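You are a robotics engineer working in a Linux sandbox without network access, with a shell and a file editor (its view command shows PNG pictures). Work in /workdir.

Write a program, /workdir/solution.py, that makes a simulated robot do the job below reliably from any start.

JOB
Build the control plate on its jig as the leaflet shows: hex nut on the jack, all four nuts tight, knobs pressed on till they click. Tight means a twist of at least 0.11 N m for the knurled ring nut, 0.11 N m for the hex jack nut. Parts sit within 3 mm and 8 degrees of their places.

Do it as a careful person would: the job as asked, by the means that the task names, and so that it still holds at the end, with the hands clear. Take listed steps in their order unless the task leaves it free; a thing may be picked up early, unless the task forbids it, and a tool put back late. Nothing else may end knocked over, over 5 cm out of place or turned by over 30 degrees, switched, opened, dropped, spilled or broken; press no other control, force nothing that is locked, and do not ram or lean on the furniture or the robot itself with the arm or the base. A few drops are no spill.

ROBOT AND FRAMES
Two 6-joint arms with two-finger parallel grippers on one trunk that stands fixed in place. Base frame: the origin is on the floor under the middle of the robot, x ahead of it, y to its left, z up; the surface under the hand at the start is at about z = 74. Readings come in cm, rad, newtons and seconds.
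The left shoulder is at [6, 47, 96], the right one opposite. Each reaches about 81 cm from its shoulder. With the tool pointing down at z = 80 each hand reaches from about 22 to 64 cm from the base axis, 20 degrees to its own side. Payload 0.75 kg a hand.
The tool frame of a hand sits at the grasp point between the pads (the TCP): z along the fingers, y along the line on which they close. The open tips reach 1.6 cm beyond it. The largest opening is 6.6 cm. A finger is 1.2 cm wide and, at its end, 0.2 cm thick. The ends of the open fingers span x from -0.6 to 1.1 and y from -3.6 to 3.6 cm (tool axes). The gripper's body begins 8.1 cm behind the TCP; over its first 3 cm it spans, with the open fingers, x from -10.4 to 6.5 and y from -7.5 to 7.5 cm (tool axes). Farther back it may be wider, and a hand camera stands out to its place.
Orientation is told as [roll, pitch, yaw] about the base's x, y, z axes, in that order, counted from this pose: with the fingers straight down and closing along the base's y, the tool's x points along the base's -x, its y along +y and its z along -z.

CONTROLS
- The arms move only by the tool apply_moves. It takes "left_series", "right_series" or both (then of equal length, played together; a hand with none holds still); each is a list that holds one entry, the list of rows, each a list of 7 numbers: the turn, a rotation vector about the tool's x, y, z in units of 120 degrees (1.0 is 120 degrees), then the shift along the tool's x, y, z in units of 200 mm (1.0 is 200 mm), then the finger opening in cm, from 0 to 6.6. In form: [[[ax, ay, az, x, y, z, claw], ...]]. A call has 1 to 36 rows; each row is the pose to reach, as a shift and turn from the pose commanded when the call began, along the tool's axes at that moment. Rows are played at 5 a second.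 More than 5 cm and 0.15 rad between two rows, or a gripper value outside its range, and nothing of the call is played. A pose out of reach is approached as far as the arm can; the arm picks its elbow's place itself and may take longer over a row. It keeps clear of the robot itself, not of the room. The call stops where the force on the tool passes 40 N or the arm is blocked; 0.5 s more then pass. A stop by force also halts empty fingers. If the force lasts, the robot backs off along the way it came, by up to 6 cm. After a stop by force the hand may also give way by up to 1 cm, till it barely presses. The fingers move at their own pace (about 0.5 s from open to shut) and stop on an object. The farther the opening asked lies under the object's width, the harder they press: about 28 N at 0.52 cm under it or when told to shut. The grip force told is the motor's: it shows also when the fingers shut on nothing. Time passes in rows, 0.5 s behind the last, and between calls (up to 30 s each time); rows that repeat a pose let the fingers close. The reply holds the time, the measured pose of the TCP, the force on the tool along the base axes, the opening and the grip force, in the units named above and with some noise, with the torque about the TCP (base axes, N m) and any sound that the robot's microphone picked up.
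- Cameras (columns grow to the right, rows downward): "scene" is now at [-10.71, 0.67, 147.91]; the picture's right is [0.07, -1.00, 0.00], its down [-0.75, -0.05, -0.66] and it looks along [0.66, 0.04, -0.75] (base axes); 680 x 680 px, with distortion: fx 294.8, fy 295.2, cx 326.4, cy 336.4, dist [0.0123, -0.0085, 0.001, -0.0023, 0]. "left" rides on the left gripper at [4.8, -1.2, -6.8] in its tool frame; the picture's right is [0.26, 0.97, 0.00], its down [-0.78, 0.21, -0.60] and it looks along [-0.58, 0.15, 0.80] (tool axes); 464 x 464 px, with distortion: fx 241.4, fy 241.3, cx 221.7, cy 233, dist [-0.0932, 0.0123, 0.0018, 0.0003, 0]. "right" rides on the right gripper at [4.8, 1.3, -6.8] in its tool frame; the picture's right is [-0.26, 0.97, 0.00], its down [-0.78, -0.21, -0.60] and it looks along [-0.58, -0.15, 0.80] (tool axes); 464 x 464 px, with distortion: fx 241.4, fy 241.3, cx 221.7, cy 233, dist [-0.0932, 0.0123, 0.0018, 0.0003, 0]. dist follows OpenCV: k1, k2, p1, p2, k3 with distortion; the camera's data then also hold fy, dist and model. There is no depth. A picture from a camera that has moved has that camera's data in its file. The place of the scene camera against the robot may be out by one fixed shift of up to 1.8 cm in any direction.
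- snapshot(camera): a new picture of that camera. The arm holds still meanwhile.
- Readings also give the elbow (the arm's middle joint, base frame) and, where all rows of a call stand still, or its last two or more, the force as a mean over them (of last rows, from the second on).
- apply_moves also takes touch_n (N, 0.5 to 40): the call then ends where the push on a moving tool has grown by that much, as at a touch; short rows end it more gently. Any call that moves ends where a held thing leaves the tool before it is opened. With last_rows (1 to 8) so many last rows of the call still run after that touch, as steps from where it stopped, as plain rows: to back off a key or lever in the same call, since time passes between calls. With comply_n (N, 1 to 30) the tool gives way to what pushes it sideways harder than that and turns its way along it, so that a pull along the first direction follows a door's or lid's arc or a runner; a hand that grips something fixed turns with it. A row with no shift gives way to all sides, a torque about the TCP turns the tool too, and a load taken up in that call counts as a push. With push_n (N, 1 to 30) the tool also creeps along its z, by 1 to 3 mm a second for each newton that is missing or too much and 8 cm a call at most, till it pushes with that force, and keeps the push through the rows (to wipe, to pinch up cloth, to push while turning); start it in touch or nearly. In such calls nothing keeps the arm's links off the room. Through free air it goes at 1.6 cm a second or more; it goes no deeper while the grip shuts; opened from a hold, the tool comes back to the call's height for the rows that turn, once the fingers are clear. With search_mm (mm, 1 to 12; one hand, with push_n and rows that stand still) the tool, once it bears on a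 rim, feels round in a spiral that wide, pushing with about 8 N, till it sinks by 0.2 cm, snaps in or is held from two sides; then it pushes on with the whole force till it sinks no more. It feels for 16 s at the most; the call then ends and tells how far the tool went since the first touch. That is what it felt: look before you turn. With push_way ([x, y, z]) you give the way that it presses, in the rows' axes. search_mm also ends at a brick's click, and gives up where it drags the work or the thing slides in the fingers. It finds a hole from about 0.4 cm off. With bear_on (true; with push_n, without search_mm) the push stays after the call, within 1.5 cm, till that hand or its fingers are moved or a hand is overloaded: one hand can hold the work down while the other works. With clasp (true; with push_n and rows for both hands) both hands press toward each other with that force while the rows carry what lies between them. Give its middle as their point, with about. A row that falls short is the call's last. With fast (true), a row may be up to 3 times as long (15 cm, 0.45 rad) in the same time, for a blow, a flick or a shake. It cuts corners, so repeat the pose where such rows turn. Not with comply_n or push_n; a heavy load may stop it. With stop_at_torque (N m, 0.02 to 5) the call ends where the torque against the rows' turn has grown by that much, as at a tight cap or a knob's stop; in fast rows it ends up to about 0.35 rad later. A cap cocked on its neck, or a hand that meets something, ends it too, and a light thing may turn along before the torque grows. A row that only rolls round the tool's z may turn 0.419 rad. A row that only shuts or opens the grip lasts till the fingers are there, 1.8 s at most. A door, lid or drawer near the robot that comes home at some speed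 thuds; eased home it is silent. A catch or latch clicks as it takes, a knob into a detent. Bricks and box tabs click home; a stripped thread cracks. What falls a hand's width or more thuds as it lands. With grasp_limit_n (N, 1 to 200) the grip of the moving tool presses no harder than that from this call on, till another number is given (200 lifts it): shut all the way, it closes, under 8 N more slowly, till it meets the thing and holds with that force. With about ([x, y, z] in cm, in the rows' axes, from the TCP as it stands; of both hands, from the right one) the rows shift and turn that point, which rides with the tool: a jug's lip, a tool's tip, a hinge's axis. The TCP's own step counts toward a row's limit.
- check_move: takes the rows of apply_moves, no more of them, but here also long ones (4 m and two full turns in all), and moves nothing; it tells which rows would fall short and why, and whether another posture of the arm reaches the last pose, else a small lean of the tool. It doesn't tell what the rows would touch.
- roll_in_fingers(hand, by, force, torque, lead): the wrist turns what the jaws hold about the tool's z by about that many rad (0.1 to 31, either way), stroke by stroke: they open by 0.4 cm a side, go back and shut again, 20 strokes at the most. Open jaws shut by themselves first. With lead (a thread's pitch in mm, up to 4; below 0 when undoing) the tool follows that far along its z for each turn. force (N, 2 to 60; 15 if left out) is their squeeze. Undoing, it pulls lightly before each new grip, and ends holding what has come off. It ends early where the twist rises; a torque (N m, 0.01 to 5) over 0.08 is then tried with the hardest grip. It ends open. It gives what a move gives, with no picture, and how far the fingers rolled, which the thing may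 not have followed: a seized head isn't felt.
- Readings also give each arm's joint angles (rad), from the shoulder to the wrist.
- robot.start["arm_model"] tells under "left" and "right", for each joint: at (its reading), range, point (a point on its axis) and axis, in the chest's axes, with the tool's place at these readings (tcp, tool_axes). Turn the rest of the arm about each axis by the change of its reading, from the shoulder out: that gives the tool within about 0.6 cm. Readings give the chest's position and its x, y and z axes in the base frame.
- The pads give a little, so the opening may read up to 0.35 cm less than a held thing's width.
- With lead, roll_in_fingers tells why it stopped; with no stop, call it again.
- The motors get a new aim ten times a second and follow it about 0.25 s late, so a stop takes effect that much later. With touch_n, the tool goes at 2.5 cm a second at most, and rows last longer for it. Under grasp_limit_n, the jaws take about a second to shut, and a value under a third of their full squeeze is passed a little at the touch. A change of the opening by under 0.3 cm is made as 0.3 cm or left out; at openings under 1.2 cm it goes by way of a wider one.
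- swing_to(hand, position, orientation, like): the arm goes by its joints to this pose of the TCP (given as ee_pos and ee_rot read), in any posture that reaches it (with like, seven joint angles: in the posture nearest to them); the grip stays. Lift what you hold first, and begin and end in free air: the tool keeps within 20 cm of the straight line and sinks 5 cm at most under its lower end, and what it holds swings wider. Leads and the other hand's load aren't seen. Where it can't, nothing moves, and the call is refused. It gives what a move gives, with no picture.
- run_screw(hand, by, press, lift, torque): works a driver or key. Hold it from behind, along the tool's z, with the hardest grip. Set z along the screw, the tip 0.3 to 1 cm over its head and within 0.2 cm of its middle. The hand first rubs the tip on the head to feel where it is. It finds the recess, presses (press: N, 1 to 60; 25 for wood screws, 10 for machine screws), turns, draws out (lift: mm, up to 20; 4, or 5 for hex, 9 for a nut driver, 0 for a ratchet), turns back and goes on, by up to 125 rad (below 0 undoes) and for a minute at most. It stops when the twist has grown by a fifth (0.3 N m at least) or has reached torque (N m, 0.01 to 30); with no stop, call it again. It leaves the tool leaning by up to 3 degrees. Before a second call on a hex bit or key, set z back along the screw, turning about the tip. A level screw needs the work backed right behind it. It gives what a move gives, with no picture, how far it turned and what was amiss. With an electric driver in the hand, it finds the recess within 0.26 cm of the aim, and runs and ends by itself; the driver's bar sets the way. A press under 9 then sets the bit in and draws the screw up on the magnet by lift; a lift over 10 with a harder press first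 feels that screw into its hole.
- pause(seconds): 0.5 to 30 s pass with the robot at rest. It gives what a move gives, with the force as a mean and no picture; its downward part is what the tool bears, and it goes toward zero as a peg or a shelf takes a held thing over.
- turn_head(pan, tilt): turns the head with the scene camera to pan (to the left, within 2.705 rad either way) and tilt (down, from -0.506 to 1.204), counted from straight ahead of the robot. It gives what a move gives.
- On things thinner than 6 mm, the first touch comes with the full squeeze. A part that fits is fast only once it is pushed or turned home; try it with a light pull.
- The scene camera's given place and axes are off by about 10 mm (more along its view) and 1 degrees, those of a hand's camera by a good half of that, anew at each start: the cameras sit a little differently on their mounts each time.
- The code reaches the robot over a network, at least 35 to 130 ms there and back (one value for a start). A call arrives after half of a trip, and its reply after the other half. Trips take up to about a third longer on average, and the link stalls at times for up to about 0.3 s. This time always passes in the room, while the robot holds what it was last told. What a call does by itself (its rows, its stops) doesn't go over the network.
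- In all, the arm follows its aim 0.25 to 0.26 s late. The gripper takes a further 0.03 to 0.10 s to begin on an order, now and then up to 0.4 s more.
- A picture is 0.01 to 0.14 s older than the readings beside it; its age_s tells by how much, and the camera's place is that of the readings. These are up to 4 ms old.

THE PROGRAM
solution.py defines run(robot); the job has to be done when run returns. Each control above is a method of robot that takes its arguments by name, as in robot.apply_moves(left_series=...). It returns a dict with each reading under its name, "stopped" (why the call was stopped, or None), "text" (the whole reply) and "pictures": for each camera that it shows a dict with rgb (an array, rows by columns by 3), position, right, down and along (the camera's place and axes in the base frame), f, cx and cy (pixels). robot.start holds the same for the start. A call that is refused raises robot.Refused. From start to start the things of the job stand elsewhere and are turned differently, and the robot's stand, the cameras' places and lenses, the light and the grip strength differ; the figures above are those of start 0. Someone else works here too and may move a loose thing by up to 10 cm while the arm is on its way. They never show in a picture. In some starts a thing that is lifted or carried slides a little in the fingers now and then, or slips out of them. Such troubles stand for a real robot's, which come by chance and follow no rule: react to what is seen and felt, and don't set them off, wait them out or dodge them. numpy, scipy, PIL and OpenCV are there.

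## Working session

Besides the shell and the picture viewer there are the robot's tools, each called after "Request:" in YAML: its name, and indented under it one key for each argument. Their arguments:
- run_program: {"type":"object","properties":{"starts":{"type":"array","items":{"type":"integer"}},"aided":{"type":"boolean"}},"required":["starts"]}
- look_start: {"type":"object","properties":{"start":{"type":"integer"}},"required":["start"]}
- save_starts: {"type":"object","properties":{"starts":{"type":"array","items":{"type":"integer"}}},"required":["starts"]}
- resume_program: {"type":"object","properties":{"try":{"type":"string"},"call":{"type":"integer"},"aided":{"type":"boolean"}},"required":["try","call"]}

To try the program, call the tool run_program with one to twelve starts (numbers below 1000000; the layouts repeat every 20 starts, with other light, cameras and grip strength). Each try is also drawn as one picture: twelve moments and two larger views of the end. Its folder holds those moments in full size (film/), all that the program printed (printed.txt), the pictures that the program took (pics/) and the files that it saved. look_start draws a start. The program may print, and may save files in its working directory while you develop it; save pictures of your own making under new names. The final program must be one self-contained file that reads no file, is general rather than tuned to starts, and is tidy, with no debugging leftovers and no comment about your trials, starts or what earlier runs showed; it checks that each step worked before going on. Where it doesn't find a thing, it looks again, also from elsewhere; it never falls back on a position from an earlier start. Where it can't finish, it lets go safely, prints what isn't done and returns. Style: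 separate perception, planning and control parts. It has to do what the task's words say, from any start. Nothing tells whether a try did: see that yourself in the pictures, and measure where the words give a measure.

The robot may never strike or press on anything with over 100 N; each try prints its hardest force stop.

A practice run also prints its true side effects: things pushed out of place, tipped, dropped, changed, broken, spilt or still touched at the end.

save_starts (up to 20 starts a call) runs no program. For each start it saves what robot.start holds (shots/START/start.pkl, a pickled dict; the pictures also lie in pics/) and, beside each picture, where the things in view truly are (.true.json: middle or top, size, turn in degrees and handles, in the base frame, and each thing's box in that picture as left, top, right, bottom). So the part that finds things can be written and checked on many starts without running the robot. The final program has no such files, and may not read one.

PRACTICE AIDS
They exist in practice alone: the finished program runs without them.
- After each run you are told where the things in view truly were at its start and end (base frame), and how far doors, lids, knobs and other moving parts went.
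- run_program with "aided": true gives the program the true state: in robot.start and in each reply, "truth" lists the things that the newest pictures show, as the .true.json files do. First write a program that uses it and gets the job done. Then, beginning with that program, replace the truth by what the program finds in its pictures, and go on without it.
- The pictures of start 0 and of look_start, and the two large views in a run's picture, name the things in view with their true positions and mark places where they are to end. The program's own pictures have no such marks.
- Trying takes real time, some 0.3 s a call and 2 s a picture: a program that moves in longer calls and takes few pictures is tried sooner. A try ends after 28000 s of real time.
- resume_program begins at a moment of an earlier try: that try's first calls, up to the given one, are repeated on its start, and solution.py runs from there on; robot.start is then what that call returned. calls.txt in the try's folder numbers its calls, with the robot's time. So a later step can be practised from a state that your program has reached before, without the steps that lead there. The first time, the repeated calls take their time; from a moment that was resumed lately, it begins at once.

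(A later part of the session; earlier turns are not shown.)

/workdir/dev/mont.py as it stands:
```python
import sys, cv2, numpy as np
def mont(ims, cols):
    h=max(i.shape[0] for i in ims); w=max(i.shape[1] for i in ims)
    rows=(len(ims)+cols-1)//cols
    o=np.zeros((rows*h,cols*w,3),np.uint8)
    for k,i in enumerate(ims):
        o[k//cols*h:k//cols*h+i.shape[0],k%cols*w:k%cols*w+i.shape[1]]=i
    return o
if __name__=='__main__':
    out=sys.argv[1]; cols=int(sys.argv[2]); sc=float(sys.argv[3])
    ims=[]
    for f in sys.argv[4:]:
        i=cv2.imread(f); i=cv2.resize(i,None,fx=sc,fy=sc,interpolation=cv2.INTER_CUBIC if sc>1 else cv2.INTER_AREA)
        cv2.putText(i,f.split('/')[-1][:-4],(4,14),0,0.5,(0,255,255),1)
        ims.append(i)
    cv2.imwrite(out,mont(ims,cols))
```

View /workdir/v/m.png

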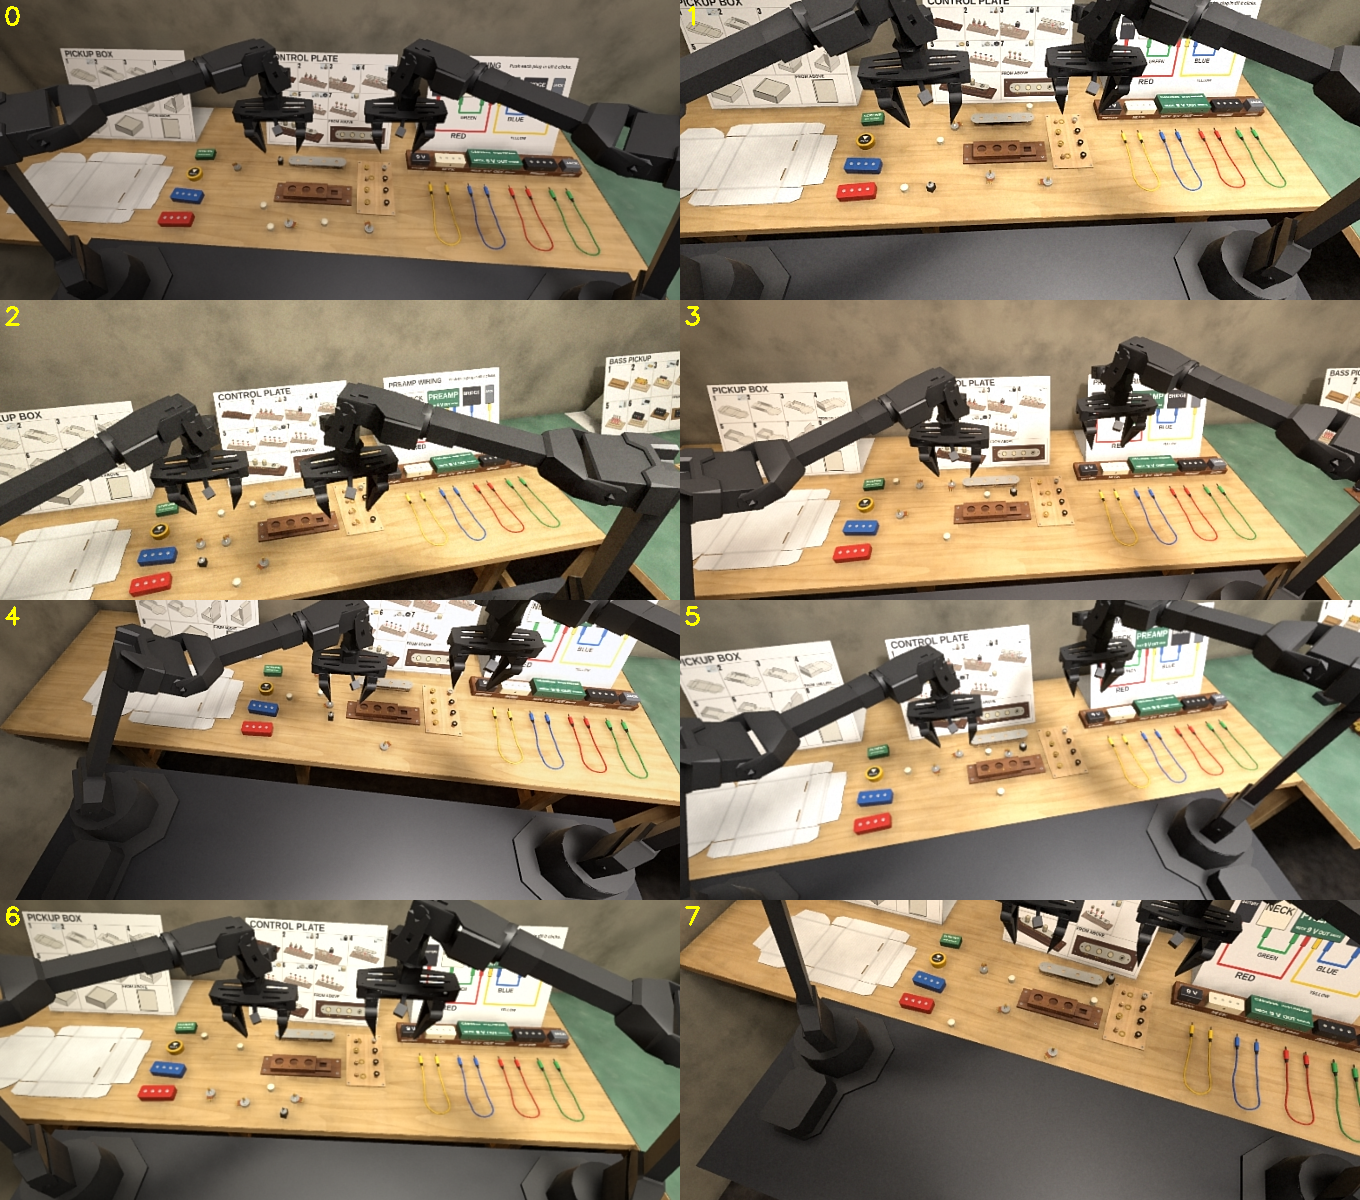

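```bash
cd /workdir; cat > dev/base.py <<'E'
import numpy as np, cv2, pickle, time, os, sys
from scipy.spatial.transform import Rotation as Rot
R0=np.diag([-1.,1,-1])
def rpy(r): return Rot.from_euler('xyz',r).as_matrix()@R0
def down(yaw=0,pitch=0,roll=0): return Rot.from_euler('z',yaw,degrees=True).as_matrix()@Rot.from_euler('xy',[roll,pitch],degrees=True).as_matrix()@R0
np.set_printoptions(precision=3,suppress=True,linewidth=200)
class Arm:
    def __init__(s,robot,side):
        s.robot=robot; s.side=side; s.take(robot.start); s.cp=s.p.copy(); s.cR=s.R.copy(); s.claw=6.6
    def take(s,r):
        s.r=r; s.p=np.array(r[s.side+'_ee_pos'],float); s.R=rpy(r[s.side+'_ee_rot']); s.f=np.array(r[s.side+'_force']); s.w=r[s.side+'_width']
    def rows(s,p,R,claw,step=4.0,hold=1):
        dv=Rot.from_matrix(s.cR.T@R).as_rotvec(); dp=s.cR.T@(np.array(p)-s.cp)
        n=int(max(1,np.ceil(np.linalg.norm(dp)/step),np.ceil(np.linalg.norm(dv)/0.14)))
        return [list(map(float,np.r_[dv*min(1,k/n)/np.radians(120),dp*min(1,k/n)/20,claw])) for k in range(1,n+1+hold)]
    def go(s,p,R=None,claw=None,step=4.0,hold=1,**kw):
        R=s.cR if R is None else R; claw=s.claw if claw is None else claw
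        r=s.robot.apply_moves(**{s.side+'_series':[s.rows(p,R,claw,step,hold)]},**kw)
        s.cp=np.array(p,float); s.cR=R; s.claw=claw; s.take(r)
        print(s.side,'go',s.cp,'err',s.p-s.cp,'rot',np.degrees(Rot.from_matrix(s.R@R.T).as_rotvec()),'f',s.f,'w',s.w,r['stopped'],'t',r['time_s'])
        return r
    def snap(s,name,cam=None):
        r=s.robot.snapshot(camera=cam or s.side); s.take(r)
        pickle.dump(r,open(name+'.pkl','wb')); return r
E
cat > dev/e1.py <<'E'
def run(robot):
    print(os.getcwd(), os.listdir('.'), os.path.exists('/workdir/dev'), sys.version)
    print([a for a in dir(robot) if not a.startswith('_')])
    L=Arm(robot,'left'); Rr=Arm(robot,'right')
    r=Rr.go([34,-25,102],down())
    print(r.keys()); print(r['text']); print(r['pictures'].keys())
    L.go([46,10,95],down(-12,-35)); r=L.snap('a1'); print(r['text']); print(r.get('truth'))
    L.go([55,17,95],down(-12,-35)); L.snap('a2')
    L.go([55,5,95],down(-12,-35)); L.snap('a3')
    L.go([53,5,87],down(-12,-35)); L.snap('a4')
    L.go([53,16,87],down(-12,-35)); L.snap('a5')
    L.go([41,10,86],down(0,0)); L.snap('a6')
    L.go([41,14,81],down(0,0)); L.snap('a7')
    L.go([41,6,81],down(0,0)); L.snap('a8')
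    L.go([52,10,84],down(0,0)); L.snap('a9')
    L.go([52,22,81],down(0,0)); L.snap('a10')
    L.go([29.2,15,81],down(0,0)); L.snap('a11')
    L.go([28,20.5,79],down(0,0)); L.snap('a12')
    L.go([32,25,100],down(0,0),claw=0,hold=3);L.snap('a13')
    Rr.go([44,-9,84],down()); Rr.snap('a14')
    Rr.go([41,-9,79],down()); Rr.snap('a15')
    Rr.go([50,-9,79],down()); Rr.snap('a16')
E
cat dev/base.py dev/e1.py > solution.py
```

```text
(no output)
```

Request:
run_program:
  starts: [0]
  aided: true

```text
start 0: the program crashed; ended at 4 s after 3 calls; force stops 0; side effects: none; picture: runs/003_start0/film.png
truly, at the start (base frame, cm): control pot middle [29.2, 15.0, 75.6], turned -15.0 degrees; control pot middle [29.8, -6.3, 75.6], turned 106.0 degrees; control pot middle [49.1, 36.2, 75.6], turned 136.0 degrees; jack socket middle [51.9, 22.1, 75.5], turned 4.0 degrees; bare control plate middle [52.0, 10.0, 75.8], turned -90.0 degrees; brass washer middle [37.3, -6.0, 75.7], turned 95.0 degrees; brass washer middle [41.8, -5.9, 75.7], turned 90.0 degrees; brass washer middle [47.1, -7.5, 74.6], turned 99.0 degrees; brass washer middle [50.6, -5.9, 75.7], turned 90.0 degrees; knurled ring nut middle [37.4, -11.5, 75.8], turned 90.0 degrees; knurled ring nut middle [41.8, -11.5, 75.8], turned 90.0 degrees; knurled ring nut middle [46.2, -11.5, 75.8], turned 90.0 degrees; hex jack nut middle [50.6, -11.5, 75.8], turned 90.0 degrees; cream dome knob middle [27.9, 20.5, 74.9], turned 30.0 degrees; cream dome knob middle [34.7, 24.0, 74.9], turned 161.0 degrees; cream dome knob middle [30.3, 5.9, 74.9], turned 87.0 degrees
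truly, at the end (base frame, cm): control pot middle [29.2, 15.0, 75.6], turned -15.0 degrees; control pot middle [29.8, -6.3, 75.6], turned 106.0 degrees; control pot middle [49.1, 36.2, 75.6], turned 136.0 degrees; jack socket middle [51.9, 22.1, 75.5], turned 4.0 degrees; bare control plate middle [52.0, 10.0, 75.8], turned -90.0 degrees; brass washer middle [37.3, -6.0, 75.7], turned 95.0 degrees; brass washer middle [41.8, -5.9, 75.7], turned 90.0 degrees; brass washer middle [50.6, -5.9, 75.7], turned 90.0 degrees; knurled ring nut middle [37.4, -11.5, 75.8], turned 90.0 degrees; knurled ring nut middle [41.8, -11.5, 75.8], turned 90.0 degrees; hex jack nut middle [50.6, -11.5, 75.8], turned 90.0 degrees; cream dome knob middle [27.9, 20.5, 74.9], turned 30.0 degrees; cream dome knob middle [34.7, 24.0, 74.9], turned 161.0 degrees; cream dome knob middle [30.3, 5.9, 74.9], turned 87.0 degrees; control plate leaflet middle [69.6, 7.4, 87.3], turned -91.0 degrees; yellow lead middle [33.5, -27.5, 74.2]
/workdir/runs/003_start0 ['.link', 'solution.py', 'printed.txt', 'pics'] True 3.13.15 (main, Aug  5 2026, 12:25:43) [GCC 15.3.0]
['Refused', 'start']
right go [ 34. -25. 102.] err [ 0.19  0.3  -0.65] rot [-0.4    0.974 -0.111] f [6.7 6.2 1.9] w 6.59 None t 1.6
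dict_keys(['stopped', 'text', 'time_s', 'left_ee_pos', 'left_ee_rot', 'left_force', 'left_moment', 'left_width', 'left_grasp_force', 'left_joint angles', 'left_elbow', 'right_ee_pos', 'right_ee_rot', 'right_force', 'right_moment', 'right_width', 'right_grasp_force', 'right_joint angles', 'right_elbow', "right joints allow a turn about the tool's z of", 'chest position', 'chest axes', 'head pan, tilt', 'truth', 'pictures'])
time_s: 1.6
left_ee_pos: [32.35, 14.29, 102.4]
left_ee_rot: [0.009, 0.009, 0.0]
left_force: [0.0, -1.3, 1.1]
left_moment: [0.04, -0.05, 0.01]
left_width: 6.59
left_grasp_force: 0.1
left_joint angles: [0.892, 0.22, 0.0, 1.405, 0.002, 1.531, 0.89]
left_elbow: [13.7, 37.39, 123.99]
right_ee_pos: [34.19, -24.7, 101.35]
right_ee_rot: [-0.007, 0.017, -0.002]
right_force: [6.7, 6.2, 1.9]
right_moment: [-0.18, 0.12, -0.03]
right_width: 6.59
right_grasp_force: 0.1
right_joint angles: [0.667, 0.024, 0.0, 1.698, 0.005, 1.438, 0.665]
right_elbow: [11.2, -42.9, 125.87]
right joints allow a turn about the tool's z of: [2.269, -3.665]
chest position: [-0.02, -0.01, 96.0]
chest axes: [[1.0, 0.0, 0.0], [0.0, 1.0, 0.0], [0.0, 0.0, 1.0]]
head pan, tilt: [0.066, 0.848]
dict_keys([])
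left go [46. 10. 95.] err [ 0.04 -0.36  0.83] rot [-0.852 -0.415 -0.218] f [ 0.7 -1.6  4.4] w 6.59 None t 3.4
Traceback (most recent call last):
  File "solution.py", line 31, in run
    L.go([46,10,95],down(-12,-35)); r=L.snap('a1'); print(r['text']); print(r.get('truth'))
                                      ~~~~~~^^^^^^
  File "solution.py", line 23, in snap
    r=s.robot.snapshot(camera=cam or s.side); s.take(r)
                                              ~~~~~~^^^
  File "solution.py", line 11, in take
    s.r=r; s.p=np.array(r[s.side+'_ee_pos'],float); s.R=rpy(r[s.side+'_ee_rot']); s.f=np.array(r[s.side+'_force']); s.w=r[s.side+'_width']
                        ~^^^^^^^^^^^^^^^^^^
KeyError: 'left_ee_pos'
```

```bash
cd /workdir; sed -i "s/r=s.robot.snapshot(camera=cam or s.side); s.take(r)/r=s.robot.snapshot(camera=cam or s.side); r['last']=s.r/" dev/base.py; cat dev/base.py dev/e1.py > solution.py
```

```text
(no output)
```

Request:
run_program:
  starts: [0]
  aided: true

```text
start 0: the program ran to its end; ended at 28 s after 33 calls; force stops 0; side effects: none; picture: runs/004_start0/film.png
truly, at the start (base frame, cm): control pot middle [29.2, 15.0, 75.6], turned -15.0 degrees; control pot middle [29.8, -6.3, 75.6], turned 106.0 degrees; control pot middle [49.1, 36.2, 75.6], turned 136.0 degrees; jack socket middle [51.9, 22.1, 75.5], turned 4.0 degrees; bare control plate middle [52.0, 10.0, 75.8], turned -90.0 degrees; brass washer middle [37.3, -6.0, 75.7], turned 95.0 degrees; brass washer middle [41.8, -5.9, 75.7], turned 90.0 degrees; brass washer middle [47.1, -7.5, 74.6], turned 99.0 degrees; brass washer middle [50.6, -5.9, 75.7], turned 90.0 degrees; knurled ring nut middle [37.4, -11.5, 75.8], turned 90.0 degrees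; knurled ring nut middle [41.8, -11.5, 75.8], turned 90.0 degrees; knurled ring nut middle [46.2, -11.5, 75.8], turned 90.0 degrees; hex jack nut middle [50.6, -11.5, 75.8], turned 90.0 degrees; cream dome knob middle [27.9, 20.5, 74.9], turned 30.0 degrees; cream dome knob middle [34.7, 24.0, 74.9], turned 161.0 degrees; cream dome knob middle [30.3, 5.9, 74.9], turned 87.0 degrees
truly, at the end (base frame, cm): control pot middle [29.2, 15.0, 75.6], turned -15.0 degrees; control pot middle [29.8, -6.3, 75.6], turned 106.0 degrees; control pot middle [49.1, 36.2, 75.6], turned 136.0 degrees; jack socket middle [51.9, 22.1, 75.5], turned 4.0 degrees; bare control plate middle [52.0, 10.0, 75.8], turned -90.0 degrees; brass washer middle [41.8, -5.9, 75.7], turned 90.0 degrees; brass washer middle [47.1, -7.5, 74.6], turned 99.0 degrees; brass washer middle [50.6, -5.9, 75.7], turned 90.0 degrees; knurled ring nut middle [41.8, -11.5, 75.8], turned 90.0 degrees; knurled ring nut middle [46.2, -11.5, 75.8], turned 90.0 degrees; hex jack nut middle [50.6, -11.5, 75.8], turned 90.0 degrees; cream dome knob middle [27.9, 20.5, 74.9], turned 30.0 degrees; cream dome knob middle [34.7, 24.0, 74.9], turned 161.0 degrees; cream dome knob middle [30.3, 5.9, 74.9], turned 87.0 degrees; yellow plug middle [44.4, -25.1, 74.5], turned -90.0 degrees; yellow plug middle [44.4, -29.9, 74.5], turned -90.0 degrees
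z': [75.6, 76.0]}, {'name': 'knurled ring nut', 'centre': [41.8, -11.5, 75.8], 'size': [1.7, 1.7, 0.4], 'yaw': 90.0, 'tilt': 0, 'foot_top_z': [75.6, 76.0]}, {'name': 'knurled ring nut', 'centre': [46.2, -11.5, 75.8], 'size': [1.7, 1.7, 0.4], 'yaw': 90.0, 'tilt': 0, 'foot_top_z': [75.6, 76.0]}, {'name': 'hex jack nut', 'centre': [50.6, -11.5, 75.8], 'size': [1.5, 1.7, 0.4], 'yaw': 90.0, 'tilt': 0, 'foot_top_z': [75.6, 76.0]}, {'name': 'cream dome knob', 'centre': [27.9, 20.5, 74.9], 'size': [2.0, 2.0, 1.8], 'yaw': 30.0, 'tilt': 0, 'foot_top_z': [74.0, 75.8]}, {'name': 'cream dome knob', 'centre': [34.7, 24.0, 74.9], 'size': [2.0, 2.0, 1.8], 'yaw': 161.0, 'tilt': 0, 'foot_top_z': [74.0, 75.8]}, {'name': 'cream dome knob', 'centre': [30.3, 5.9, 74.9], 'size': [2.0, 2.0, 1.8], 'yaw': 87.0, 'tilt': 0, 'foot_top_z': [74.0, 75.8]}]
left go [55. 17. 95.] err [-0.42  0.02  0.02] rot [-0.219  0.331  0.001] f [-10.2   6.7   0. ] w 6.59 None t 4.8
left go [55.  5. 95.] err [-0.12  0.21  0.18] rot [-0.208  0.153 -0.082] f [-11.7  12.8  -2.9] w 6.59 None t 6.3
left go [53.  5. 87.] err [ 0.16 -0.02  0.71] rot [-0.633 -0.286  0.202] f [ 2.9 -1.9  3.6] w 6.59 None t 7.8
left go [53. 16. 87.] err [-0.2   0.07 -1.57] rot [0.633 1.38  0.194] f [ 8.  -7.9 -3.6] w 6.59 None t 9.3
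left go [41. 10. 86.] err [-0.18  0.18  0.37] rot [-0.286 -0.401 -0.001] f [-9.3  9.7  0.2] w 6.59 None t 11.2
left go [41. 14. 81.] err [-0.09 -0.27  0.31] rot [-0.401 -0.287  0.114] f [ 3.4 -4.7  2.3] w 6.59 None t 12.4
left go [41.  6. 81.] err [0.13 0.11 0.38] rot [-0.401 -0.115  0.057] f [-10.1  11.5   0.9] w 6.59 None t 13.7
left go [52. 10. 84.] err [ 0.   -0.11  0.24] rot [-0.286 -0.115  0.229] f [-17.   12.9  -1.2] w 6.59 None t 15.5
left go [52. 22. 81.] err [-0.38 -0.2  -1.63] rot [0.514 1.662 0.107] f [13.5 -7.3 -3.6] w 6.59 None t 17.2
left go [29.2 15.  81. ] err [ 0.12 -0.04 -0.73] rot [0.686 0.574 0.226] f [ 6.6 -9.5 -3.4] w 6.59 None t 19.2
left go [28.  20.5 79. ] err [ 0.01 -0.1  -0.48] rot [0.572 0.516 0.112] f [ 4.6 -7.9 -4.5] w 6.59 None t 20.5
left go [ 32.  25. 100.] err [-0.1   0.02 -0.93] rot [ 0.688  1.089 -0.007] f [-0.7 -0.4 -5.7] w 0.0 None t 22.9
right go [44. -9. 84.] err [0.02 0.08 0.41] rot [ 0.401  0.115 -0.   ] f [-8.7 -9.3  0.9] w 6.59 None t 25.2
right go [41. -9. 79.] err [0.36 0.2  0.76] rot [ 0.688 -0.115  0.001] f [1.6 1.5 2.2] w 6.59 None t 26.5
right go [50. -9. 79.] err [-0.06  0.16  0.46] rot [ 0.401  0.114 -0.115] f [-12.3 -11.1   0.7] w 6.59 None t 27.9
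```

```bash
cd /workdir; ls runs/004_start0 runs/004_start0/pics runs/004_start0/film; head -c 1500 runs/004_start0/printed.txt | tail -c 600; cat runs/004_start0/calls.txt | head -8; python3 - <<'E'
import sys; sys.path.insert(0,'dev')
from mont import mont
import cv2,pickle
ims=[]
for k in range(1,17):
    r=pickle.load(open(f'runs/004_start0/a{k}.pkl','rb'))
    p=list(r['pictures'].values())[0]
    ims.append(cv2.resize(p['rgb'][::-1,::-1,::-1],None,fx=1.7,fy=1.7,interpolation=cv2.INTER_CUBIC))
print(r['text'])
for j in range(4): cv2.imwrite(f'v/m{j}.png',mont(ims[4*j:4*j+4],2))
E
```

```text
runs/004_start0:
a1.pkl
a10.pkl
a11.pkl
a12.pkl
a13.pkl
a14.pkl
a15.pkl
a16.pkl
a2.pkl
a3.pkl
a4.pkl
a5.pkl
a6.pkl
a7.pkl
a8.pkl
a9.pkl
calls.txt
film
film.png
pics
printed.txt
solution.py

runs/004_start0/film:
00_0s.png
01_0s.png
02_6s.png
03_6s.png
04_12s.png
05_12s.png
06_19s.png
07_19s.png
08_25s.png
09_25s.png
10_28s.png
11_28s.png

runs/004_start0/pics:
000_left.json
000_left.png
000_right.json
000_right.png
000_scene.json
000_scene.png
003_left.json
003_left.png
005_left.json
005_left.png
008_left.json
008_left.png
010_left.json
010_left.png
012_left.json
012_left.png
014_left.json
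014_left.png
017_left.json
017_left.png
019_left.json
019_left.png
021_left.json
021_left.png
023_left.json
023_left.png
026_left.json
026_left.png
028_left.json
028_left.png
030_left.json
030_left.png
033_right.json
033_right.png
035_right.json
035_right.png
037_right.json
037_right.png
, 0.0, 1.405, 0.002, 1.531, 0.89]
left_elbow: [13.7, 37.39, 123.99]
right_ee_pos: [34.25, -24.67, 101.38]
right_ee_rot: [-0.007, 0.017, -0.002]
right_force: [6.7, 6.3, 1.9]
right_moment: [-0.18, 0.12, -0.03]
right_width: 6.59
right_grasp_force: 0.1
right_joint angles: [0.665, 0.024, 0.0, 1.696, 0.005, 1.44, 0.665]
right_elbow: [11.3, -42.9, 125.77]
right joints allow a turn about the tool's z of: [2.269, -3.665]
chest position: [-0.02, -0.01, 96.0]
chest axes: [[1.0, 0.0, 0.0], [0.0, 1.0, 0.0], [0.0, 0.0, 1.0]]
head pan, tilt: [0.066, 0.848]
dict_keys([])
left go [46. 10. 95.] err [-0.01 -0.431 1.6 s apply_moves
2 3.4 s apply_moves
3 3.5 s snapshot
4 4.8 s apply_moves
5 4.9 s snapshot
6 6.3 s apply_moves
7 6.5 s snapshot
8 7.8 s apply_moves
taken
```

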